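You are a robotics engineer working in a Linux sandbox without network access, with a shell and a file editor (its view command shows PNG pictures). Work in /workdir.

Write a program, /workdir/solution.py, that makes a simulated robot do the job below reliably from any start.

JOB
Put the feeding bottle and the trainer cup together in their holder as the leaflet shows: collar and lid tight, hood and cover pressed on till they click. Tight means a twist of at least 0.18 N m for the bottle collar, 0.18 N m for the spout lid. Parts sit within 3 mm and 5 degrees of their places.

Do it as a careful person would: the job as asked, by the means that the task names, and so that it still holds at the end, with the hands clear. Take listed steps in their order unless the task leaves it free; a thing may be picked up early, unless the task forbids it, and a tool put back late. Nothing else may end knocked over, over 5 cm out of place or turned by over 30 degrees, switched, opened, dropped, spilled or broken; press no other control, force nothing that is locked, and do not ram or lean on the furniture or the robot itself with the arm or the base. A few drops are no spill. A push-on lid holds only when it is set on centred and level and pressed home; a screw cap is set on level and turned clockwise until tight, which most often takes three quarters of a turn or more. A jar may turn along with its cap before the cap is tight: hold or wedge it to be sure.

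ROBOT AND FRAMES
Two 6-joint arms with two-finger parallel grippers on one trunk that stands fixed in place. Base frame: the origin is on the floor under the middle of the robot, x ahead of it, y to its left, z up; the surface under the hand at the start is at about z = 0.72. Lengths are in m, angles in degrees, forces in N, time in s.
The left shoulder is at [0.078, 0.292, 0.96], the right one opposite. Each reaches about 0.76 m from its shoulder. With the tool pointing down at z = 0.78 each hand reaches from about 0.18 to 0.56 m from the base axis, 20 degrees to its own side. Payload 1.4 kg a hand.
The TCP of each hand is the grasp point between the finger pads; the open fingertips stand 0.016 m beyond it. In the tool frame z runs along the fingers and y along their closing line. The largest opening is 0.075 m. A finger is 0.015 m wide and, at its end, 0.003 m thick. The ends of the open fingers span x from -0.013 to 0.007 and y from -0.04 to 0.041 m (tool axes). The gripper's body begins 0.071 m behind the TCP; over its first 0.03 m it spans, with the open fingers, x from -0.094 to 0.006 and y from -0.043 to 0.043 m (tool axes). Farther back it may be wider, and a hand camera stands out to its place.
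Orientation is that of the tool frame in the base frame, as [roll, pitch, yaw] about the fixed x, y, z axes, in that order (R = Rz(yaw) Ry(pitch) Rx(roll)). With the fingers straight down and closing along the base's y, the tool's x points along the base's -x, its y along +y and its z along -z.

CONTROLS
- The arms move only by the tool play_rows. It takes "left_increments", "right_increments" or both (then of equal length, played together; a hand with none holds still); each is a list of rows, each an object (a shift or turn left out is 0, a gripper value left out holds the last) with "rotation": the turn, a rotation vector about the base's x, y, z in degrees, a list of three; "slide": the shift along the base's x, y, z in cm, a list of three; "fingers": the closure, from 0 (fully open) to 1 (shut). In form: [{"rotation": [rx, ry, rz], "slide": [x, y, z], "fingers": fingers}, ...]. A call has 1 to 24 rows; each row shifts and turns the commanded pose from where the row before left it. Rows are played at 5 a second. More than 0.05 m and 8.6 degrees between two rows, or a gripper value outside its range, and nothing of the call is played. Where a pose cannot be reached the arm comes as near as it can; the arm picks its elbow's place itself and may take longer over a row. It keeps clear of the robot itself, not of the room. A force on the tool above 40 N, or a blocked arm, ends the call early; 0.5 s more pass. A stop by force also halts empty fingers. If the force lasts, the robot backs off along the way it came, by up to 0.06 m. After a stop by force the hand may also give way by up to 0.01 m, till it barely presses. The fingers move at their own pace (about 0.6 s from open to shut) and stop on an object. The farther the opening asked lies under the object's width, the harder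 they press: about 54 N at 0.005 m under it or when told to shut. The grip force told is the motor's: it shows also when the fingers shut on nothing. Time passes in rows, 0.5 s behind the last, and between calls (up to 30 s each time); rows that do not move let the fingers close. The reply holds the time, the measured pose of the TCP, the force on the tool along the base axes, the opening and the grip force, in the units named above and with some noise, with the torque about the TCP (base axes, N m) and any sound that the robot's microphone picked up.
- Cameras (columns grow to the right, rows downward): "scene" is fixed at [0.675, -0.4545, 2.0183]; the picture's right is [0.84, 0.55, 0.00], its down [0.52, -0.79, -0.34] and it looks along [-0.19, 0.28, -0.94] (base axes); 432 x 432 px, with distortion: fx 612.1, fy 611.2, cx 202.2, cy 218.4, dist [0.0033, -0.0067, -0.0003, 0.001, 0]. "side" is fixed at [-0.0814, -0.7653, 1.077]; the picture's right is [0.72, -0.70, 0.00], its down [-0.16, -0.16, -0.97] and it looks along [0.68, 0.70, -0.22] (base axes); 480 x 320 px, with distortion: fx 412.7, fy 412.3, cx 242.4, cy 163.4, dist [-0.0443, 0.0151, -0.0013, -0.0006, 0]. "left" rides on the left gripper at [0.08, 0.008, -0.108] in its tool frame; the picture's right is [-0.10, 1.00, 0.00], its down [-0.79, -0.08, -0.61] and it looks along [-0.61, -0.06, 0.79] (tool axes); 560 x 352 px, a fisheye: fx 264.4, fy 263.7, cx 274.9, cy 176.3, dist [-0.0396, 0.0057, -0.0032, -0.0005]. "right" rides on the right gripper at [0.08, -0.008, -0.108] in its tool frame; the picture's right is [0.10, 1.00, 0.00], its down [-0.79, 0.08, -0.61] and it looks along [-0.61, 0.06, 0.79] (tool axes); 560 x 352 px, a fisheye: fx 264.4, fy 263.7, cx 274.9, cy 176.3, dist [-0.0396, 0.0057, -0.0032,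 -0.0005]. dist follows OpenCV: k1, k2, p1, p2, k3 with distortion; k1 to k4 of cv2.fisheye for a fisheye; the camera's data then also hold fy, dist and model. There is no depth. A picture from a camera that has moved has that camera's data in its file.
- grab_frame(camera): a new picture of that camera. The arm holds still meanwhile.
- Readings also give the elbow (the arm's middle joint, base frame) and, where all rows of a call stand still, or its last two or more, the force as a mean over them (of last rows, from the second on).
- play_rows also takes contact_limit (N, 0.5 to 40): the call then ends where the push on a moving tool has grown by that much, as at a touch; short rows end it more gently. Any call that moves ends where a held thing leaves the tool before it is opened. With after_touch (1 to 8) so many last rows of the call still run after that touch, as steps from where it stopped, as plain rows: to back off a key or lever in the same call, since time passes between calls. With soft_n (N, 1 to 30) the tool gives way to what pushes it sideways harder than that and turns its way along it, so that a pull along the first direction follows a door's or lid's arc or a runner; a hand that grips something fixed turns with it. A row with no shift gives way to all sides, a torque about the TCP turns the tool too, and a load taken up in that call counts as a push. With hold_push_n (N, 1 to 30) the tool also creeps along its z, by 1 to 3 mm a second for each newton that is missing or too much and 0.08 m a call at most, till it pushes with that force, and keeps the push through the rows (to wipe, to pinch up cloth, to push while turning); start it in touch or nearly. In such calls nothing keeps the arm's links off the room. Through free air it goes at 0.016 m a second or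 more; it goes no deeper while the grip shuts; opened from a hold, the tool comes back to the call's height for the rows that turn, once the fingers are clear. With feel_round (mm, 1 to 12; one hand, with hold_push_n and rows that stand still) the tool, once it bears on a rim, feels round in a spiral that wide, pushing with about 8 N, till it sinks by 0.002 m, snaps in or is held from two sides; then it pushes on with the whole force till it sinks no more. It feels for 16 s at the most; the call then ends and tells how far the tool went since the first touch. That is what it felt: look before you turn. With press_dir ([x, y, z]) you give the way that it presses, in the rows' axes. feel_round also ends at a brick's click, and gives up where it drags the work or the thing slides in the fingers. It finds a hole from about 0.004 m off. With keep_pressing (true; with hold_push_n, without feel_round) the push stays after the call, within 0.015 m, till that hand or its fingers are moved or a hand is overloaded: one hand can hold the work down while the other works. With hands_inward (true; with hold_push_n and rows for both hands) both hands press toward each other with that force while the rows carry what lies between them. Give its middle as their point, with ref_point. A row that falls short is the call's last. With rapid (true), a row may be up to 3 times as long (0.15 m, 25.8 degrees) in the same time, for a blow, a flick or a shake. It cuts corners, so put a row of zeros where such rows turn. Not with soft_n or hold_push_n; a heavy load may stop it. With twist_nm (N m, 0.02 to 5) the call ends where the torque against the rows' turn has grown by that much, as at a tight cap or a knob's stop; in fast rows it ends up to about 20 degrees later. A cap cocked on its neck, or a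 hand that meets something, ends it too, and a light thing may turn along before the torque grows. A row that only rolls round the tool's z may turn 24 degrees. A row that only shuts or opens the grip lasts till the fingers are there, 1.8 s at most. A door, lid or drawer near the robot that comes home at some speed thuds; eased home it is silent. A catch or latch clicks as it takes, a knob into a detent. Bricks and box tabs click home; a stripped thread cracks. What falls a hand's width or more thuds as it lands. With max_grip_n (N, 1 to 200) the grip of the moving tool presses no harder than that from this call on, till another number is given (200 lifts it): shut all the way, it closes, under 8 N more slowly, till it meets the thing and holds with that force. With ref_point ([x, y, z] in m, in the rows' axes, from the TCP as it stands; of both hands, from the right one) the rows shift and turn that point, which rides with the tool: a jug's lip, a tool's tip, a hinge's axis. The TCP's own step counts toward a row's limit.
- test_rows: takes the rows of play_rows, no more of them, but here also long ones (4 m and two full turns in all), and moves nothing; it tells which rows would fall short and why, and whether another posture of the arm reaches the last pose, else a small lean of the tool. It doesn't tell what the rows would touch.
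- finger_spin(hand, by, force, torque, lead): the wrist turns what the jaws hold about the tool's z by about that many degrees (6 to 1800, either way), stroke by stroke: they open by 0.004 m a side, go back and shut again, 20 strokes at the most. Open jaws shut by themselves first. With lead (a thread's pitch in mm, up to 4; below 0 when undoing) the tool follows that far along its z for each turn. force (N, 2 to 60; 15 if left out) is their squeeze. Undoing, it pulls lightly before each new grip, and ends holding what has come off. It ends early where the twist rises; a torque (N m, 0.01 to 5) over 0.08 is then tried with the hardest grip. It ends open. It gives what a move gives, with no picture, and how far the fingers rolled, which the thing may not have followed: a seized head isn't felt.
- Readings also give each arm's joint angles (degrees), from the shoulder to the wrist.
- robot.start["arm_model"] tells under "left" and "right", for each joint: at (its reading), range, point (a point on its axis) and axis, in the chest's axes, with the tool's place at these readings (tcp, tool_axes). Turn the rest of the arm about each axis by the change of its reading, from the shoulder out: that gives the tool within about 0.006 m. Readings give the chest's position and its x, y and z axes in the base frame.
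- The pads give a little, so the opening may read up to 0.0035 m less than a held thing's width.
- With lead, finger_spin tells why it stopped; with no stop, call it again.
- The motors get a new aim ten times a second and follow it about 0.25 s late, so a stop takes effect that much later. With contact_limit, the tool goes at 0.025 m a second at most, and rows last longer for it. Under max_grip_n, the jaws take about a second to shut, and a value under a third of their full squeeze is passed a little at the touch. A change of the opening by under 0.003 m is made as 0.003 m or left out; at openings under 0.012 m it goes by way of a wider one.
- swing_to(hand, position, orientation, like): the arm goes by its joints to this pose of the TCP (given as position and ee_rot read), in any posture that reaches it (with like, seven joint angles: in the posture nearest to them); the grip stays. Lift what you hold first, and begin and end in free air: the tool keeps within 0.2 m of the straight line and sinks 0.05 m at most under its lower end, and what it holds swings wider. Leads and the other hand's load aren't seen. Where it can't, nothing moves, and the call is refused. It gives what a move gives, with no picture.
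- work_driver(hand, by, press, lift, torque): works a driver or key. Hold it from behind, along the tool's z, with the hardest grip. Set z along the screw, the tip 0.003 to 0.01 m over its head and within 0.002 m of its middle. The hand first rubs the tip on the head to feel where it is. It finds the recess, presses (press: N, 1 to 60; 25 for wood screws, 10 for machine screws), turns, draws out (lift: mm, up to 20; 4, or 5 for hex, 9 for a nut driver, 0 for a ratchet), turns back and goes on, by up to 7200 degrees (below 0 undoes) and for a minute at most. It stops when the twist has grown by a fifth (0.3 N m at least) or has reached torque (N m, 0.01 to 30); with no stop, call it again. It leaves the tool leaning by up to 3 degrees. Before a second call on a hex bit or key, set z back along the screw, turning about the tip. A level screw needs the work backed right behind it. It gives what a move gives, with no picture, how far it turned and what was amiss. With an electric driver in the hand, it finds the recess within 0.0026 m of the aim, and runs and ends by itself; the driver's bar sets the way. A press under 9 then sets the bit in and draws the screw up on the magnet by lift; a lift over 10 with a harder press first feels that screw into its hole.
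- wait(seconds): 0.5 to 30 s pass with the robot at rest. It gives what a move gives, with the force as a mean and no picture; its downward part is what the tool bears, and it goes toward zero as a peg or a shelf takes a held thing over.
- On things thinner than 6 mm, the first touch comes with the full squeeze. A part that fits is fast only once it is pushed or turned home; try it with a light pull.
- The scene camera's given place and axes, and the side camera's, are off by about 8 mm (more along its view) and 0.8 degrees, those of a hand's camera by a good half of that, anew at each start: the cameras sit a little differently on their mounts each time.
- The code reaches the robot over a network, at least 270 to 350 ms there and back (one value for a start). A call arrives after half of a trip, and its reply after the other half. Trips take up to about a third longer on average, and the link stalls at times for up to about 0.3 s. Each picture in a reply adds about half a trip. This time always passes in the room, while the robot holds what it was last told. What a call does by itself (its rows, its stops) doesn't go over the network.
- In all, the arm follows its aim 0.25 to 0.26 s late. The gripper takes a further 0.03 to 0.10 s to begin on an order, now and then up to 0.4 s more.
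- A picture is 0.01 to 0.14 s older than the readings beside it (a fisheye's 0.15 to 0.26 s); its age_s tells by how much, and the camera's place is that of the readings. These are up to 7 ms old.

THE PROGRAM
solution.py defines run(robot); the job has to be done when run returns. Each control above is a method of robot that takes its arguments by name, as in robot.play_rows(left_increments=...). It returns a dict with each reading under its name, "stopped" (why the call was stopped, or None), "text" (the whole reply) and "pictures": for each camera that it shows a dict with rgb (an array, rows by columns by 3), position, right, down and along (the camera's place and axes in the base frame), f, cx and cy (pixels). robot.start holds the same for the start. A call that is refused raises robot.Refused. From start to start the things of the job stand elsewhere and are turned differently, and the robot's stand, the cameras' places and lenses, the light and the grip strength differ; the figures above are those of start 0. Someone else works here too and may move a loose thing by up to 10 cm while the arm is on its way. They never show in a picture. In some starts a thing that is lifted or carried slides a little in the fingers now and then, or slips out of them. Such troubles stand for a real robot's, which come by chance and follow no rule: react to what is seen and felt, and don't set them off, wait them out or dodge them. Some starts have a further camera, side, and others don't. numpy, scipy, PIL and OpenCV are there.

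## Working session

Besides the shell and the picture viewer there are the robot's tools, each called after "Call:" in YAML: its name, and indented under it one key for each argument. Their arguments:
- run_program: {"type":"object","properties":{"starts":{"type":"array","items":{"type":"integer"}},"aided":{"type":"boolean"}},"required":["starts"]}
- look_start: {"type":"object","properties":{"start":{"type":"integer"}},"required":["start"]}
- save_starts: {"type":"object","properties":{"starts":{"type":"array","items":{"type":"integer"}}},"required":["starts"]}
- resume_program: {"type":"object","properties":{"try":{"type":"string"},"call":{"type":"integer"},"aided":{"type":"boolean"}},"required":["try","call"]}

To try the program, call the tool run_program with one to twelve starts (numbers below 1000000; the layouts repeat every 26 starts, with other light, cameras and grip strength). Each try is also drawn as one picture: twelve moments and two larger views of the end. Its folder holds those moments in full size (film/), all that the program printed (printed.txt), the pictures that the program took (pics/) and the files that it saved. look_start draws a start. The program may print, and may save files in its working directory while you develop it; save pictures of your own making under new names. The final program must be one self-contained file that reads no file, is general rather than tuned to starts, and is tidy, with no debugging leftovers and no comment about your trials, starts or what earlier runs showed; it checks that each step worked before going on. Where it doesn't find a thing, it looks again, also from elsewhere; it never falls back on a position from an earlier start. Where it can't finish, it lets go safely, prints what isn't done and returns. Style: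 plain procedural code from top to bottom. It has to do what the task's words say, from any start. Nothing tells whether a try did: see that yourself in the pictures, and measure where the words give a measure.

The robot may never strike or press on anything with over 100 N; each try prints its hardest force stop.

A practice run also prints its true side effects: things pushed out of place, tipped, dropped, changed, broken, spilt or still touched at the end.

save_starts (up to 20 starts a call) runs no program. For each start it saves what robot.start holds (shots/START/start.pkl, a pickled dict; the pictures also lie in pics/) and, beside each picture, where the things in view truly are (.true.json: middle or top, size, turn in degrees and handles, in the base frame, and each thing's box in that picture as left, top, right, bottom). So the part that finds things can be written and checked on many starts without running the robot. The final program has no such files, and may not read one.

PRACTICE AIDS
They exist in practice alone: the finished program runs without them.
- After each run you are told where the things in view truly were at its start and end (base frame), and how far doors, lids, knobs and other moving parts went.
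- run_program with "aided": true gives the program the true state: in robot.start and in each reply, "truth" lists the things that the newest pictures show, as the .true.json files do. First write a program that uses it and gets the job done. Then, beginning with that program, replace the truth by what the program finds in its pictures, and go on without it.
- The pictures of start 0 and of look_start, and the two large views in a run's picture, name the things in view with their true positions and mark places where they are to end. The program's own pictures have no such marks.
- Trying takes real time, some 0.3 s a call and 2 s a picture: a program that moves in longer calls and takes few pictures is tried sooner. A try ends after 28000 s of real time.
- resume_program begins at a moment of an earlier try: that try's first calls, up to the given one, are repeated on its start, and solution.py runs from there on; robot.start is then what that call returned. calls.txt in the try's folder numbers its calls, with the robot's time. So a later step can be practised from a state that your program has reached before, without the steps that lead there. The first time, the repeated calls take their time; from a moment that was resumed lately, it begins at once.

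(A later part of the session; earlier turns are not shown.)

```bash
cd /workdir; ls; ls src runs; cat src/a_geom.py src/b_shapes.py
```

```text
base.py
bundle.py
cam0.py
ffit.py
kfit.py
kin.py
mont.py
off.py
pics
probe1.py
probe2.py
runs
shapes0.py
shots
solution.py
src
start0
t_find.py
tmp
runs:
003_start0
004_start4
005_start11
006_start26
007_start15
007_start7
007_start9

src:
a_geom.py
b_shapes.py
c_edges.py
d_belief.py
import numpy as np
import cv2
from scipy.ndimage import gaussian_filter1d, maximum_filter
from scipy.spatial import ConvexHull
from scipy.spatial.transform import Rotation

UP = np.array([0.0, 0.0, 1.0])


# ---------------------------------------------------------------- poses (4 x 4 matrices)

def unit(v):
    return v / (np.linalg.norm(v, axis=-1, keepdims=True) + 1e-12)


def turn(vector):
    return Rotation.from_rotvec(vector).as_matrix()


def pose(position=(0, 0, 0), rotation=np.eye(3)):
    T = np.eye(4)
    T[:3, :3], T[:3, 3] = rotation, position
    return T


def inverse(T):
    return pose(-T[:3, :3].T @ T[:3, 3], T[:3, :3].T)


def apply(T, points):
    return np.asarray(points) @ T[:3, :3].T + T[:3, 3]


def nudged(T, step):
    """T shifted by step[:3] and turned about its own origin by the rotation vector step[3:]."""
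    return pose(T[:3, 3] + step[:3], turn(step[3:]) @ T[:3, :3])


def step_between(A, B):
    """The step that nudges A onto B."""
    return np.r_[B[:3, 3] - A[:3, 3], Rotation.from_matrix(B[:3, :3] @ A[:3, :3].T).as_rotvec()]


def raised(T, height):
    return pose(T[:3, 3] + height * UP, T[:3, :3])


def yaw_turn(degrees):
    return turn(np.radians(degrees) * UP)


def lean_of(T):
    return np.degrees(np.arccos(np.clip(T[2, 2], -1, 1)))


def yaw_of(T):
    return np.degrees(np.arctan2(T[1, 0], T[0, 0]))


def wrapped(degrees, period=360):
    return (degrees + period / 2) % period - period / 2


# ---------------------------------------------------------------- cameras

def camera_pose(pic):
    u, _, v = np.linalg.svd(np.c_[pic["right"], pic["down"], pic["along"]])
    return pose(pic["position"], u @ v)


def project(pic, X):
    """Pixels of points given in the camera's frame."""
    k, x, y, z = pic["dist"], X[..., 0], X[..., 1], X[..., 2]
    if pic["model"] == "fisheye":
        r = np.hypot(x, y) + 1e-12
        angle = np.minimum(np.arctan2(r, z), 1.6)
        a2 = angle * angle
        scale = angle * (1 + a2 * (k[0] + a2 * (k[1] + a2 * (k[2] + a2 * k[3])))) / r
        x, y = x * scale, y * scale
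    else:
        x, y = x / np.maximum(z, 1e-3), y / np.maximum(z, 1e-3)
        r2 = np.minimum(x * x + y * y, 1.0)
        scale = 1 + r2 * (k[0] + r2 * (k[1] + r2 * k[4]))
        x, y = (x * scale + 2 * k[2] * x * y + k[3] * (r2 + 2 * x * x),
                y * scale + 2 * k[3] * x * y + k[2] * (r2 + 2 * y * y))
    return np.stack([pic["cx"] + pic["f"] * x, pic["cy"] + pic["fy"] * y], -1)


def in_picture(pic, uv, margin=3):
    height, width = pic["rgb"].shape[:2]
    inside = (uv[..., 0] > margin) & (uv[..., 0] < width - 1 - margin) & (uv[..., 1] > margin) & (uv[..., 1] < height - 1 - margin)
    if pic["model"] == "fisheye":
        inside &= np.hypot(uv[..., 0] - pic["cx"], uv[..., 1] - pic["cy"]) < 0.475 * width - margin
    return inside


def pixels_at(image, uv):
    """Bilinear samples of a float32 image at pixel positions of any shape."""
    flat = uv.reshape(-1, 2).astype(np.float32)
    padded = np.vstack([flat, np.zeros((-len(flat) % 512 or 512, 2), np.float32)]).reshape(-1, 512, 2)
    values = cv2.remap(image, padded, None, cv2.INTER_LINEAR, borderMode=cv2.BORDER_REPLICATE)
    return values.reshape((-1,) + image.shape[2:])[:len(flat)].reshape(uv.shape[:-1] + image.shape[2:])


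# ---------------------------------------------------------------- solids, their outlines and their shadows

def turned(profile, colour, at=(0, 0, 0), axis=(0, 0, 1), creases=(), outlined=True):
    """A solid of revolution. The profile (radius, height in mm) runs up the outside and down the inside."""
    axis = unit(np.array(axis, float))
    across = unit(np.cross([0, 1, 0], axis))
    frame = pose(np.array(at) / 1000, np.c_[across, np.cross(axis, across), axis])
    return dict(profile=np.array(profile) / 1000, frame=frame, colour=colour, creases=creases, outlined=outlined)


def rod(a, b, radius, colour):
    along = np.subtract(b, a)
    return turned([(radius, 0), (radius, np.linalg.norm(along))], colour, a, along)


def block(corners, colour, outlined=True):
    """A convex solid, given by its corners in mm."""
    corners = np.array(corners, float) / 1000
    hull = ConvexHull(corners)
    edges = [(*np.delete(face, k), i, j) for i, face in enumerate(hull.simplices) for k, j in enumerate(hull.neighbors[i])
             if i < j and hull.equations[i, :3] @ hull.equations[j, :3] < 0.9999]
    return dict(corners=corners, planes=hull.equations, edges=edges, frame=np.eye(4), colour=colour, outlined=outlined)


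def box(xs, ys, zs, colour, outlined=True):
    return block([(x, y, z) for x in xs for y in ys for z in zs], colour, outlined)


def outline(solid, eye, spacing):
    """Points where a solid may show an edge to the eye, as rows: point, tangent, outward direction, is a crease."""
    rows = [np.zeros((0, 11))]

    def add(points, tangent, outward, crease, tag):
        n = len(points)
        rows.append(np.c_[points, np.broadcast_to(tangent, (n, 3)), np.broadcast_to(outward, (n, 3)), np.broadcast_to(crease, n), np.broadcast_to(tag, n)])

    def add_line(a, b, outward, tag):
        n = int(np.linalg.norm(b - a) / spacing + 0.5)
        s = (np.arange(n) + 0.5) / max(n, 1)
        add(a + s[:, None] * (b - a), unit(b - a), outward, 0, tag + s)

    if "corners" in solid:
        facing = solid["planes"] @ np.r_[eye, 1] > 0
        for e, (a, b, i, j) in enumerate(solid["edges"]):
            if facing[i] != facing[j]:
                add_line(solid["corners"][a], solid["corners"][b], unit(solid["planes"][i, :3] + solid["planes"][j, :3]), e)
        return np.vstack(rows)
    r, z = solid["profile"].T
    nr, nz = unit(np.c_[np.diff(z), -np.diff(r)]).T
    distance, bearing = np.hypot(*eye[:2]) + 1e-9, np.arctan2(eye[1], eye[0])
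    for i in range(len(nr)):
        grazing = (r[i] - nz[i] * (eye[2] - z[i]) / nr[i]) / distance if nr[i] > 0.1 else 2
        for a in bearing + np.array([-1, 1]) * np.arccos(grazing) if abs(grazing) < 1 else ():
            c, s = np.cos(a), np.sin(a)
            add_line(np.array([r[i] * c, r[i] * s, z[i]]), np.array([r[i + 1] * c, r[i + 1] * s, z[i + 1]]), [nr[i] * c, nr[i] * s, nz[i]], i)
    for i in range(1, len(nr)):
        n = int(2 * np.pi * r[i] / spacing) + 1
        a = bearing + 2 * np.pi * np.arange(n) / n
        c, s = np.cos(a), np.sin(a)
        below, above = (nr[j] * (distance * np.cos(a - bearing) - r[i]) + nz[j] * (eye[2] - z[i]) > 0 for j in (i - 1, i))
        convex = nr[i - 1] * nz[i] - nz[i - 1] * nr[i] > 0
        keep = (below != above) & convex | below & above & (i in solid["creases"])
        c, s, mr, mz = c[keep], s[keep], nr[i - 1] + nr[i], nz[i - 1] + nz[i]
        add(np.c_[r[i] * c, r[i] * s, z[i] + 0 * c], np.c_[-s, c, 0 * c], unit(np.c_[mr * c, mr * s, mz + 0 * c]), (below & above)[keep], i)
    return np.vstack(rows)


def ray_hits(solid, eye, rays):
    """How far each ray from the eye goes before it meets the solid (inf where it misses)."""
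    with np.errstate(all="ignore"):
        if "corners" in solid:
            slope = rays @ solid["planes"][:, :3].T
            t = -(solid["planes"] @ np.r_[eye, 1]) / slope
            near, far = np.where(slope < 0, t, 0).max(1), np.where(slope > 0, t, np.inf).min(1)
            return np.where(near < far, near, np.inf)
        r, z = solid["profile"].T
        rise = np.where(abs(np.diff(z)) < 1e-5, 1e-5, np.diff(z))
        k = np.diff(r) / rise
        at_eye, growth = r[:-1] + k * (eye[2] - z[:-1]), rays[:, 2:] * k
        a = (rays[:, :2] ** 2).sum(1, keepdims=True) - growth ** 2
        b = rays[:, :2] @ eye[:2, None] - at_eye * growth
        root = np.sqrt(b * b - a * (eye[:2] @ eye[:2] - at_eye ** 2))
        t = np.stack([(-b - root) / a, (-b + root) / a])
        part = (eye[2] + t * rays[:, 2:] - z[:-1]) / rise
        return np.where((t > 0) & (part >= 0) & (part <= 1), t, np.inf).min((0, 2))


# ---------------------------------------------------------------- the things of the job (mm, origin in the middle of the foot)

WHITE, GREY, DARK, BACKDROP = (1.0, 1.0, 1.0), (0.7, 0.7, 0.7), (0.33, 0.33, 0.33), (0.88, 0.88, 0.88)
GREEN, PINK, PURPLE = (0.3, 0.62, 0.17), (0.95, 0.47, 0.66), (0.66, 0.45, 0.85)
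SKY, BLUE, AMBER, ORANGE = (0.36, 0.56, 0.8), (0.12, 0.38, 0.76), (0.8, 0.52, 0.17), (1.0, 0.52, 0.14)
HANDLE = [(35.4, -0.3), (49, -3.1), (55, -14.1), (53.9, -27.9), (46, -41)]

SHAPES = {
    "tray": [box((-106.5, 106.5), (-276, 276), (-5, -0.05), DARK, False),
             turned([(9, 0), (9, 34.7), (0, 34.7)], DARK, (72, 30, 0)),
             turned([(15.7, 0), (15.7, 50), (23.1, 51), (23.1, 59.4), (0, 59.4)], DARK, (40, -228, 0)),
             *[rod((s * 106.5, -268, 2.1), (s * 106.5, 268, 2.1), 4.4, DARK) for s in (-1, 1)],
             *[rod((-98, s * 276.1, 2.1), (98, s * 276.1, 2.1), 4.4, DARK) for s in (-1, 1)]],
    "holder": [box((-36.7, 36.7), (-90, 90), (3.6, 4.3), WHITE),
               turned([(31.1, 4), (31.1, 22.2), (28.4, 22.2), (28.4, 4)], WHITE, (0, 52, 0)),
               turned([(33.2, 4), (33.2, 22.2), (30.5, 22.2), (30.5, 4)], WHITE, (0, -52, 0)),
               turned([(0, 5), (24, 5), (24, 5.1), (0, 5.1)], GREEN, (0, -52, 0))],
    "bottle": [turned([(0, 0.8), (25, 0.8), (25.9, 4.8), (25.9, 103), (22.2, 107.2), (18.2, 113.5), (18.2, 128), (15.3, 128), (15.3, 113)], GREY)],
    "vent": [turned([(0, 0), (4, 0), (4, 66.5), (13.5, 72.5), (14.6, 78.5), (17.8, 78.5), (17.8, 80.6), (8.5, 80.6), (8.5, 89.9), (0, 89.9)], BLUE)],
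    "teat": [turned([(0, 1.5), (17.9, 1.5), (17.9, 2.8), (13.5, 2.8), (13.5, 13.5), (11.8, 18.2), (6.6, 25.9), (5.7, 31.9), (5.6, 38.3),
                     (4.7, 41), (0, 41)], AMBER)],
    "collar": [turned([(0, 0.3), (24.5, 0.3), (24.5, 18.4), (19.6, 18.4), (19.6, 22.7), (18, 24), (14.1, 24), (14.1, 16), (19, 16), (19, 0.3)],
                      WHITE, creases=(6,))],
    "hood": [turned([(0, 0.5), (23.8, 0.5), (23.6, 13.1), (21.6, 26.2), (19.9, 37.6), (15.9, 45), (0, 45)], SKY)],
    "cup": [turned([(0, 1.5), (27, 1.5), (27.9, 4.8), (27.9, 67.7), (25.3, 68.9), (22.2, 68.9), (22.2, 90), (19.5, 90), (19.5, 3), (0, 3)],
                   GREEN, creases=(7,))],
    "ring": [turned([(23.4, 2), (23.4, 0.3), (28.3, 0.3), (28.3, 4.6), (23.4, 4.6), (23.4, 2)], ORANGE),
             *[box((s * 27, s * 37), (-5.6, 5.6), (0.3, 4.6), ORANGE) for s in (-1, 1)],
             *[rod((s * a[0], 0, a[1]), (s * b[0], 0, b[1]), 4.8, ORANGE) for s in (-1, 1) for a, b in zip(HANDLE, HANDLE[1:])]],
    "lid": [turned([(0, 1), (28, 1), (28, 22.2), (23.2, 22.2), (23.2, 26.5), (14.4, 30.1), (0, 30.1)], PINK, creases=(2, 4)),
            turned([(12, 30), (7.5, 49), (0, 49)], WHITE, outlined=False)],
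    "cover": [turned([(0, 0.6), (27.3, 0.6), (27.3, 12.7), (24.7, 21.6), (21.5, 29.7), (18.9, 34.2), (0, 34.2)], PURPLE)],
}
PARTS = ["bottle", "vent", "teat", "collar", "hood", "cup", "ring", "lid", "cover"]
HANDS = ["left", "right"]
TABLE, TRAY_TOP = 0.72, 0.725
HOLDER_ON_TRAY = (-0.03, 0, 0)
RING_POST, RING_ON_POST, RING_ON_HANDLES = (0.04, -0.228, 0), 0.055, 0.044

# Sections through a finger, in the tool's frame: z, x of its far and near edge, y of its inner and outer face.
FINGER = [(16, 0.5, 5, 0, 2.5), (10.4, -7.6, 6.3, 0, 3.1), (-14, -29.3, 7.2, 0.7, 6.9), (-44, -56, 7.7, 2.5, 18.5), (-71, -80, 8, 0, 24)]
PALM = [box((-94, 8), (-50, 50), (-105, -68), DARK, False), box((-10, 8), (-45, 45), (-70, -50), DARK, False)]
WRIST = [box((-85, -5), (-40, 40), (-260, -100), DARK, False), box((-10, 100), (-24, 24), (-130, -90), DARK, False)]


def gripper_solids(opening):
    solids = []
    for side in (-1, 1):
        sections = [[(x, side * (500 * opening + y), z) for x in (far, near) for y in (inner, outer)] for z, far, near, inner, outer in FINGER]
        solids += [block(sections[0] + sections[1] + sections[2], DARK), block(sections[2] + sections[3], DARK),
                   block(sections[3] + sections[4], DARK, False)]
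    return solids + PALM


def surface_points(solids):
    points = []
    for solid in solids:
        if "corners" in solid:
            points.append(solid["corners"])
            continue
        for a, b in zip(solid["profile"], solid["profile"][1:]):
            for r, z in np.linspace(a, b, int(np.linalg.norm(b - a) / 0.008) + 2):
                angles = np.linspace(0, 2 * np.pi, int(r * 900) + 1, endpoint=False)
                points.append(apply(solid["frame"], np.c_[r * np.cos(angles), r * np.sin(angles), z + 0 * angles]))
    return np.vstack(points)


SURFACE = {name: surface_points(solids) for name, solids in SHAPES.items()}
```

```bash
cd /workdir; cat src/c_edges.py src/d_belief.py
```

```text
# ---------------------------------------------------------------- edges in pictures

def prepare(pic):
    """Adds copies of the picture with its colour cast and exposure taken out: one for colours, one for edges."""
    rgb = pic["rgb"].astype(np.float32)
    sample = rgb[::4, ::4].reshape(-1, 3)
    sample = sample[sample.mean(1) > 25]
    cast_colour = np.median(sample / sample.mean(1, keepdims=True), axis=0)
    pic["colours"] = (rgb / cast_colour * 0.88 / np.percentile(sample.mean(1), 85)).astype(np.float32)
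    pic["image"] = pic["colours"] ** 1.7
    return pic


def placed_solids(things):
    """(thing's name, solid, solid's pose) for all solids of things given as {name: (solids, pose)}."""
    return [(name, solid, T @ solid["frame"]) for name, (solids, T) in things.items() for solid in solids]


def cast(solids, eye, rays):
    """Distance along each ray to each solid."""
    return np.stack([ray_hits(solid, apply(inverse(T), eye), rays @ T[:3, :3]) for _, solid, T in solids], 1)


def expected_edges(pic, camera, things, wanted):
    """The edges of the wanted things that the camera should see, with the colours on both sides."""
    solids, eye = placed_solids(things), camera[:3, 3]
    parts = [np.zeros((0, 12))]
    for index, (name, solid, T) in enumerate(solids):
        if name in wanted and solid["outlined"]:
            spacing = 0.006 if name == "tray" else 3.0 * np.linalg.norm(T[:3, 3] - eye) / pic["f"]
            rows = outline(solid, apply(inverse(T), eye), spacing)
            parts.append(np.c_[apply(T, rows[:, :3]), rows[:, 3:6] @ T[:3, :3].T, rows[:, 6:9] @ T[:3, :3].T, rows[:, 9:], np.full(len(rows), index)])
    rows = np.vstack(parts)
    rows = rows[in_picture(pic, project(pic, apply(inverse(camera), rows[:, :3])))]
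    points, crease, own = rows[:, :3], rows[:, 9] > 0, rows[:, 11].astype(int)
    sight, distance = unit(points - eye), np.linalg.norm(points - eye, axis=1)
    across = unit(np.cross(sight, rows[:, 3:6]))
    across *= np.where((across * rows[:, 6:9]).sum(1) < 0, -1, 1)[:, None]
    colours = np.array([solid["colour"] for _, solid, _ in solids] + [BACKDROP])
    seen, sides = np.ones(len(rows), bool), []
    for offset in (-1.5, 0.0, 2.5):
        hits = cast(solids, eye, unit(sight + offset / pic["f"] * across))
        if offset:
            sides.append(np.where(np.isfinite(hits.min(1)), hits.argmin(1), -1))
            hits[np.arange(len(rows)), own] = np.inf
        seen &= hits.min(1) > distance - (0.006 if offset else 0.002)
    seen &= (colours[own] != DARK).any(1) | (colours[sides[1]] != DARK).any(1)
    contrast = colours[own] - colours[sides[1]]
    contrast[crease | (sides[1] < 0) & (np.ptp(colours[own], axis=1) < 0.1) & (colours[own, 0] > 0.5)] = 0
    return dict(points=points[seen], across=across[seen], contrast=contrast[seen], colour=colours[own][seen], tag=rows[seen, 10], own=own[seen],
                behind=sides[1][seen], crease=crease[seen], name=np.array([name for name, _, _ in solids])[own][seen], tangent=rows[seen, 3:6])


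def edge_geometry(pic, camera, edges):
    """Pixel and picture normal of each edge point, and how its pixel moves along that normal with the point."""
    X = apply(inverse(camera), edges["points"])
    uv = project(pic, X)
    slope = np.stack([(project(pic, X + 1e-5 * axis) - uv) / 1e-5 for axis in camera[:3, :3]], 2)
    along = unit(np.einsum("nij,nj->ni", slope, edges["tangent"]))
    normal = np.c_[-along[:, 1], along[:, 0]]
    normal *= np.where(np.einsum("ni,nij,nj->n", normal, slope, edges["across"]) < 0, -1, 1)[:, None]
    return uv, normal, np.einsum("ni,nij->nj", normal, slope)


def find_edges(pic, uv, normal, contrast, reach):
    """For each expected edge the offset (pixels along its normal) of the best match in the picture, and its strength."""
    most = np.ceil(np.max(reach)) + 2.5
    s = np.arange(-most, most + 0.1, 0.5)
    line = uv[:, None] + s[:, None] * normal[:, None]
    side = np.c_[-normal[:, 1], normal[:, 0]][:, None]
    profile = sum(pixels_at(pic["image"], line + k * side) for k in (-1, 0, 1)) / 3
    fall = -2 * gaussian_filter1d(profile, 1.4, axis=1, order=1, mode="nearest")
    known = np.linalg.norm(contrast, axis=1) > 0.12
    wanted = contrast - 0.6 * contrast.mean(1, keepdims=True)
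    score = np.where(known[:, None], np.einsum("nsc,nc->ns", fall, unit(wanted)), abs(fall.sum(2)) / np.sqrt(3))
    peak = np.zeros_like(score, bool)
    peak[:, 1:-1] = (score[:, 1:-1] > score[:, :-2]) & (score[:, 1:-1] >= score[:, 2:])
    reach = np.broadcast_to(reach, len(uv))[:, None]
    rank = np.where(peak & (abs(s) <= reach + 0.5) & in_picture(pic, line, 1), score * np.exp(-0.7 * (s / reach) ** 2), 0)
    best = np.clip(rank.argmax(1), 1, len(s) - 2)
    a, b, c = (score[np.arange(len(uv)), best + k] for k in (-1, 0, 1))
    strength = b / np.sqrt(profile[np.arange(len(uv)), best].mean(1) + 0.05)
    return s[best] + 0.25 * np.clip((c - a) / (2 * b - a - c + 1e-9), -1, 1), np.where(rank.max(1, initial=0) > 0, strength, 0)


# ---------------------------------------------------------------- the arms' kinematics

JOINTS = [0, 1, 3, 4, 5, 6]
DOWN = np.diag([-1.0, 1.0, -1.0])
ARMS = {}


def read_arm(start, hand):
    model, axes, chest = start["arm_model"][hand], np.array(start["chest axes"]).T, np.array(start["chest position"])
    u, _, v = np.linalg.svd(axes @ np.array(model["tool_axes"]).T)
    directions = unit(np.array(model["axis"])[JOINTS] @ axes.T)
    ARMS[hand] = dict(at=np.radians(model["at"])[JOINTS], range=np.radians(model["range"])[JOINTS], axes=directions,
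                      skews=np.cross(np.eye(3), directions[:, None]), points=np.array(model["point"])[JOINTS] @ axes.T + chest,
                      tool=pose(axes @ model["tcp"] + chest, u @ v))


def forward(hand, angles):
    """The tool's pose, its Jacobian and the joints' places."""
    arm, T, points, axes = ARMS[hand], np.eye(4), [], []
    for point, axis, K, a in zip(arm["points"], arm["axes"], arm["skews"], angles - arm["at"]):
        points.append(T[:3, :3] @ point + T[:3, 3])
        axes.append(T[:3, :3] @ axis)
        R = np.eye(3) + np.sin(a) * K + (1 - np.cos(a)) * K @ K
        T = T @ pose(point - R @ point, R)
    T, points, axes = T @ arm["tool"], np.array(points), np.array(axes)
    return T, np.vstack([np.cross(axes, T[:3, 3] - points).T, axes.T]), points


def joints_for(hand, target, margin=7):
    """Joint angles that reach the target and stay this many degrees inside their limits, or None."""
    low, high = ARMS[hand]["range"].T + np.radians([[margin], [-margin]])
    low[2] = max(low[2], np.radians(20 + margin))
    angles, weights = np.radians([10, 35, 85, 35, 90, 0]), np.array([1, 1, 1, 0.2, 0.2, 0.2])
    for _ in range(14):
        T, J, _ = forward(hand, angles)
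        miss, J = weights * step_between(T, target), weights[:, None] * J
        if np.linalg.norm(miss) < 5e-4:
            return angles
        change = np.linalg.solve(J.T @ J + 1e-4 * np.eye(6), J.T @ miss)
        angles = np.clip(angles + change * min(1, 0.6 / abs(change).max()), low, high)
    return None


# ---------------------------------------------------------------- what the program believes
# One Kalman filter holds each thing's pose, each camera's mount, and how far each hand truly is from its reading:
# the arm's "bend" (joint offsets, sag, a shift of the stand) and its "slack", which changes as it moves.

NOW = {}        # the robot and its latest readings
MEAN = {}       # poses (of a held thing and of a hand's camera: in the tool's frame) and the arms' error vectors
SLOT = {}       # where each entry of MEAN stands in the covariance
CARRIER = {}    # the hand that a part or a camera moves with
KNOWN = set()   # the things whose place is known
COV = np.zeros((160, 160))
SLACK = np.r_[[0.0008] * 3, np.radians([0.2] * 3)]


def spread(level, upward, lean, yaw):
    """Standard deviations of a pose from mm and degrees."""
    return np.r_[np.array([level, level, upward]) / 1000, np.radians([lean, lean, yaw])]


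def believe(name, value, sigmas):
    if name not in SLOT:
        first = max((s.stop for s in SLOT.values()), default=0)
        SLOT[name] = slice(first, first + len(sigmas))
    MEAN[name] = value
    COV[SLOT[name], :] = COV[:, SLOT[name]] = 0
    doubt(name, sigmas)


def doubt(name, sigmas):
    COV[SLOT[name], SLOT[name]] += np.diag(np.square(sigmas))


def shift_belief(origin, change):
    for name, value in origin.items():
        MEAN[name] = nudged(value, change[SLOT[name]]) if value.ndim == 2 else value + change[SLOT[name]]


def note(reply):
    """Takes in new readings."""
    NOW["reply"] = reply
    for hand in HANDS:
        read = pose(reply[hand + "_position"], Rotation.from_euler("xyz", reply[hand + "_ee_rot"], degrees=True).as_matrix())
        _, J, points = forward(hand, np.radians(reply[hand + "_joint angles"])[JOINTS])
        masses = np.array([(points[1] + points[2]) / 2, (points[2] + points[3]) / 2, points[3], points[4], points[5]])
        weight_torque = [J[3:, j] @ np.cross(np.array([14, 10, 4, 4, 7])[j - 1:] @ (masses[j - 1:] - points[j]), -UP) for j in (1, 2, 3)]
        if hand in NOW:
            moved = step_between(NOW[hand]["read"], read)
            keep = np.exp(-np.linalg.norm(moved[:3]) / 0.06 - np.linalg.norm(moved[3:]) / 0.5)
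            slack = SLOT[hand + " slack"]
            MEAN[hand + " slack"] = keep * MEAN[hand + " slack"]
            COV[slack, :] *= keep
            COV[:, slack] *= keep
            doubt(hand + " slack", SLACK * np.sqrt(1 - keep ** 2))
        NOW[hand] = dict(read=read, bend=np.c_[J, J[:, 1:4] * weight_torque, np.eye(6)], opening=reply[hand + "_opening"])
    return reply


def hand_pose(hand):
    """Where the tool truly is."""
    return nudged(NOW[hand]["read"], NOW[hand]["bend"] @ MEAN[hand + " bend"] + MEAN[hand + " slack"])


def pose_of(name):
    if name in HANDS:
        return hand_pose(name)
    return hand_pose(CARRIER[name]) @ MEAN[name] if name in CARRIER else MEAN[name]


def pose_slope(name):
    """How the pose of a thing, hand or camera changes with the filter's state (6 rows)."""
    slope = np.zeros((6, len(COV)))
    hand = name if name in HANDS else CARRIER.get(name)
    if hand:
        slope[:, SLOT[hand + " bend"]], slope[:, SLOT[hand + " slack"]] = NOW[hand]["bend"], np.eye(6)
        slope[:3] += np.cross(slope[3:].T, pose_of(name)[:3, 3] - hand_pose(hand)[:3, 3]).T
    if name not in HANDS:
        slope[:, SLOT[name]] = np.kron(np.eye(2), hand_pose(hand)[:3, :3] if hand else np.eye(3))
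    return slope


def start_belief(robot):
    for table in (NOW, MEAN, SLOT, CARRIER, KNOWN):
        table.clear()
    start = robot.start
    NOW["robot"] = robot
    for hand in HANDS:
        read_arm(start, hand)
        believe(hand + " bend", np.zeros(15), np.r_[np.radians([0.7, 1.5, 1.5, 2.5, 2.5, 2.5, 0.15, 0.2, 0.7]), spread(3, 3, 0.4, 0.4)])
        believe(hand + " slack", np.zeros(6), SLACK)
    note(start)
    for hand in HANDS:
        CARRIER[hand + " camera"] = hand
        believe(hand + " camera", inverse(NOW[hand]["read"]) @ camera_pose(start["pictures"][hand]), spread(4, 4, 0.35, 0.35))
    believe("scene camera", camera_pose(start["pictures"]["scene"]), spread(8, 12, 0.7, 0.7))
    for name in SHAPES:
        believe(name, np.eye(4), np.zeros(6))


def scene_things():
    things = {name: (SHAPES[name], pose_of(name)) for name in SHAPES if name in KNOWN}
    for hand in HANDS:
        things[hand] = (gripper_solids(NOW[hand]["opening"]), hand_pose(hand))
    return things


def take_picture(camera):
    return prepare(dict(NOW["robot"].grab_frame(camera=camera)["pictures"][camera], name=camera))


def match(pic, wanted, first=0.0, widest=22):
    """Moves the belief till the wanted things' outlines lie on the picture's edges.
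    Returns the information gained, and for each thing the share of its edge points that were found and their number."""
    origin, camera, change = dict(MEAN), pic["name"] + " camera", np.zeros(len(COV)) + first
    shift_belief(origin, change)
    reach, information, shares = {}, np.zeros_like(COV), {}
    for _ in range(9):
        eye = pose_of(camera)
        edges = expected_edges(pic, eye, scene_things(), wanted)
        if len(edges["points"]) < 10:
            break
        uv, normal, slope = edge_geometry(pic, eye, edges)
        J = -np.c_[slope, np.cross(edges["points"] - eye[:3, 3], slope)] @ pose_slope(camera)
        groups = {name: edges["name"] == name for name in wanted if (edges["name"] == name).any()}
        width, weight = np.zeros(len(uv)), np.zeros(len(uv))
        for name, rows in groups.items():
            J[rows] += np.c_[slope[rows], np.cross(edges["points"][rows] - pose_of(name)[:3, 3], slope[rows])] @ pose_slope(name)
            unsure = np.sqrt(((J[rows] @ COV) * J[rows]).sum(1).max())
            reach[name] = max(2, 0.6 * reach[name]) if name in reach else np.clip(2.5 * unsure + 1.5, 3.3, widest)
            width[rows], weight[rows] = reach[name], 1 / max(2, rows.sum() / 25)
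        offset, strength = find_edges(pic, uv, normal, edges["contrast"], width)
        sure = np.where(np.linalg.norm(edges["contrast"], axis=1) > 0.12, 1, 0.35)
        weight *= sure * np.clip((strength - 0.015) / 0.05, 0, 1) / (width / 5) ** 2
        offset, left = offset + J @ change, offset
        for scale in (0.8, 0.4, 0.25):
            robust = weight / (1 + (left / (scale * width)) ** 2)
            information = J.T @ (robust[:, None] * J)
            change = COV @ np.linalg.solve(np.eye(len(COV)) + information @ COV, J.T @ (robust * offset))
            left = offset - J @ change
        shift_belief(origin, change)
        found = (abs(left) < 0.9) & (strength > 0.03)
        shares = {name: (np.average(found[rows], weights=sure[rows]), rows.sum()) for name, rows in groups.items()}
        if width.max() <= 2:
            break
    return information, shares


def fit(pic, first=0.0, widest=22):
    """Updates the belief from a picture. Returns the things that it confirms and those that it contradicts."""
    origin = dict(MEAN)
    wanted = [name for name in SHAPES if name in KNOWN] + [hand for hand in HANDS if hand == pic["name"]]
    missed = set()
    for _ in range(3):
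        information, shares = match(pic, wanted, first, widest)
        poor = {name for name, (share, _) in shares.items() if share < 0.4}
        missed |= {name for name in poor if shares[name][1] >= 30}
        if not poor:
            COV[:] = COV @ np.linalg.inv(np.eye(len(COV)) + information @ COV)
            COV[:] = (COV + COV.T) / 2
            return {name for name, (share, count) in shares.items() if share > 0.5 and count >= 20}, missed
        MEAN.update(origin)
        wanted = [name for name in wanted if name not in poor]
    return set(), missed


def look(camera):
    for name in KNOWN:
        doubt(name, spread(0.8, 0.8, 1, 1) if name in CARRIER else spread(0.15 if name in PARTS else 0.02, 0.02, 0.01, 0.01))
    return fit(take_picture(camera))


# ---------------------------------------------------------------- finding things

def likeness(colours, colour):
    """How much each pixel looks like a thing of this colour, from 0 to 1."""
    light = colours.mean(-1)
    chroma = (colours - light[..., None]) / (light[..., None] + 0.08)
    saturation = np.linalg.norm(chroma, axis=-1)
    own = (np.array(colour) - np.mean(colour)) / (np.mean(colour) + 0.08)
    if np.ptp(colour) < 0.1:
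        return np.clip((0.25 - saturation) / 0.1, 0, 1) * np.clip((light - 0.35) / 0.15, 0, 1)
    hue = np.clip((chroma @ unit(own) / (saturation + 1e-6) - 0.88) / 0.08, 0, 1)
    return (hue * np.clip(saturation / np.linalg.norm(own) * 3 - 0.75, 0, 1)).astype(np.float32)


def register(pic):
    """A rough search for tray and holder in a picture. Returns the change of the state that puts them there, and its score."""
    rim = np.array([(s * 0.11, y, 0, s, 0, 0) for s in (-1, 1) for y in np.linspace(-0.27, 0.27, 14)]
                   + [(x, s * 0.28, 0, 0, s, 0) for s in (-1, 1) for x in np.linspace(-0.1, 0.1, 8)])
    plate = np.array([(s * 0.037, y, 0.004, s, 0, 0) for s in (-1, 1) for y in np.linspace(-0.08, 0.08, 7)]
                     + [(x, s * 0.09, 0.004, 0, s, 0) for s in (-1, 1) for x in (-0.025, 0, 0.025)]) + np.r_[HOLDER_ON_TRAY, 0, 0, 0]
    borders = np.r_[rim, plate * [1, 1, 1, -1, -1, -1]]
    points = np.r_[borders[:, :3] + 0.012 * borders[:, 3:], borders[:, :3] - 0.012 * borders[:, 3:], [np.add(HOLDER_ON_TRAY, (0, -0.052, 0.01))]]
    features = cv2.GaussianBlur(np.dstack([np.minimum(pic["colours"].min(2), 0.8), likeness(pic["colours"], GREEN)]), (0, 0), 2.5)
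    camera, tray = pose_of(pic["name"] + " camera"), pose_of("tray")
    seen_from, tray_slope = pose_slope(pic["name"] + " camera"), pose_slope("tray")
    slope = tray_slope - seen_from
    slope[:3] -= np.cross(seen_from[3:].T, tray[:3, 3] - camera[:3, 3]).T
    prior = slope @ COV @ slope.T + 1e-12 * np.eye(6)
    random = np.random.default_rng(0)
    steps = random.multivariate_normal(np.zeros(6), 1.5 * prior, 12000)
    for keep in (60, 40, 30, 20, 1):
        placed = np.einsum("sij,nj->sni", turn(steps[:, 3:]) @ tray[:3, :3], points) + tray[:3, 3] + steps[:, None, :3]
        uv = project(pic, apply(inverse(camera), placed))
        values = pixels_at(features, uv) * in_picture(pic, uv)[..., None]
        n = len(borders)
        both = in_picture(pic, uv[:, :n]) & in_picture(pic, uv[:, n:-1])
        contrast = np.clip((values[:, :n, 0] - values[:, n:-1, 0]) / 0.3, -0.5, 1) * both
        score = 0.5 * contrast[:, :len(rim)].mean(1) + 0.35 * contrast[:, len(rim):].mean(1) + 0.15 * values[:, -1, 1]
        best = steps[np.argsort(-score)[:keep]]
        jitter = random.multivariate_normal(np.zeros(6), prior, 2000) * random.uniform(0.02, 0.35, (2000, 1))
        steps = np.r_[best, best[random.integers(keep, size=2000)] + jitter]
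    return COV @ slope.T @ np.linalg.solve(prior, best[0]), score.max()


def rest_height(name, xy):
    """The height of a part's origin where it stands at these places."""
    local = apply(inverse(pose_of("tray")), np.c_[xy, np.zeros(len(xy))])[:, :2]
    ground = np.where((abs(local) < (0.11, 0.28)).all(1), TRAY_TOP, TABLE)
    if name == "ring":
        return np.where(np.linalg.norm(local - RING_POST[:2], axis=1) < 0.012, TRAY_TOP + RING_ON_POST, ground + RING_ON_HANDLES)
    return ground


def likely_places(pic, name, count=4):
    """Places on a grid round the tray where an upright part's outline and colour suit the picture best."""
    camera, solid = pose_of(pic["name"] + " camera"), SHAPES[name][0]
    xs, ys = np.arange(-0.25, 0.2, 0.004), np.arange(-0.42, 0.42, 0.004)
    places = apply(pose_of("tray"), np.stack(np.meshgrid(xs, ys, [0], indexing="ij"), -1).reshape(-1, 3))
    places[:, 2] = rest_height(name, places[:, :2])
    to_eye = camera[:3, 3] - places
    distance, score = np.hypot(to_eye[:, 0], to_eye[:, 1]), np.zeros(len(places))
    neutral = np.ptp(solid["colour"]) < 0.1
    features = np.dstack([likeness(pic["colours"], solid["colour"]), pic["colours"].mean(2)])
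    visible = in_picture(pic, project(pic, apply(inverse(camera), places + 0.02 * UP)))
    for band in np.unique(np.round(distance[visible] / 0.05)):
        cells = np.flatnonzero(visible & (np.round(distance / 0.05) == band))
        eye = np.array([distance[cells].mean(), 0, to_eye[cells, 2].mean()])
        rows = outline(solid, eye, 0.004)
        across = unit(np.cross(rows[:, :3] - eye, rows[:, 3:6]))
        across *= np.sign((across * rows[:, 6:9]).sum(1))[:, None] * (0.0015 if name == "ring" else 0.0028)
        rim = ~np.isfinite(ray_hits(solid, eye, unit(rows[:, :3] + across - eye)))
        chosen = np.flatnonzero(rim)[np.linspace(0, rim.sum() - 1, 30).astype(int)]
        points = np.r_[rows[chosen, :3] - across[chosen], rows[chosen, :3] + across[chosen]]
        bearings = turn(np.arctan2(to_eye[cells, 1], to_eye[cells, 0])[:, None] * UP)
        uv = project(pic, apply(inverse(camera), points @ bearings.transpose(0, 2, 1) + places[cells, None]))
        inside, outside = np.split(pixels_at(features, uv), 2, axis=1)
        drop = inside - outside
        evidence = inside[..., 0] * np.clip(abs(drop[..., 1]) / 0.12, 0, 1) if neutral else drop[..., 0]
        score[cells] = (evidence * in_picture(pic, uv[:, :30])).mean(1)
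    peaks = np.flatnonzero((score == maximum_filter(score.reshape(len(xs), -1), 7).ravel()) & (score > 0.25))
    return places[peaks[np.argsort(-score[peaks])[:count]]]


def handle_yaw(pic, place):
    """The direction in which the ring's handles show."""
    yaws = np.arange(-90, 90, 3)
    points = [(s * x / 1000, 0, z / 1000) for x, z in [(31, 3)] + HANDLE for s in (-1, 1)]
    uv = project(pic, apply(inverse(pose_of(pic["name"] + " camera")), np.array([apply(pose(place, yaw_turn(a)), points) for a in yaws])))
    return yaws[gaussian_filter1d(pixels_at(likeness(pic["colours"], ORANGE), uv).mean(1), 1, mode="wrap").argmax()]


def search(pic, name):
    """Looks for a part anywhere in a picture whose camera is placed. True if it is found."""
    KNOWN.discard(name)
    sigmas = spread(3, 2, 3, 4) if name == "ring" else spread(3, 1, 0.5, 0)
    trials = []
    for place in likely_places(pic, name):
        if any(np.linalg.norm(pose_of(other)[:2, 3] - place[:2]) < 0.035 for other in KNOWN & set(PARTS) if other not in CARRIER):
            continue
        believe(name, pose(place, yaw_turn(handle_yaw(pic, place) if name == "ring" else 0)), sigmas)
        origin = dict(MEAN)
        KNOWN.add(name)
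        share, count = match(pic, [name])[1].get(name, (0, 0))
        KNOWN.discard(name)
        trials.append((share * min(1, count / 30), MEAN[name]))
        MEAN.update(origin)
    share, found = max(trials, key=lambda trial: trial[0], default=(0, None))
    if share > 0.55:
        believe(name, found, sigmas)
        KNOWN.add(name)
    return name in KNOWN


def find_tray(pic):
    """Places the camera of this picture by the tray and its holder. True if they are found."""
    if "tray" not in KNOWN:
        believe("tray", pose((0.48, 0, TRAY_TOP)), spread(90, 0, 0, 15))
    origin, before, known = dict(MEAN), COV.copy(), set(KNOWN)
    first, score = register(pic)
    if "tray" not in KNOWN:
        shift_belief(origin, first)
        believe("tray", MEAN["tray"], spread(20, 0, 0, 3))
        believe("holder", MEAN["tray"] @ pose(HOLDER_ON_TRAY), spread(20, 0, 0, 3))
        KNOWN.update(("tray", "holder"))
        first = 0.0
    if score > 0.35 and {"tray", "holder"} <= fit(pic, first, 12)[0]:
        return True
    MEAN.update(origin)
    COV[:] = before
    KNOWN.intersection_update(known)
    return False
```

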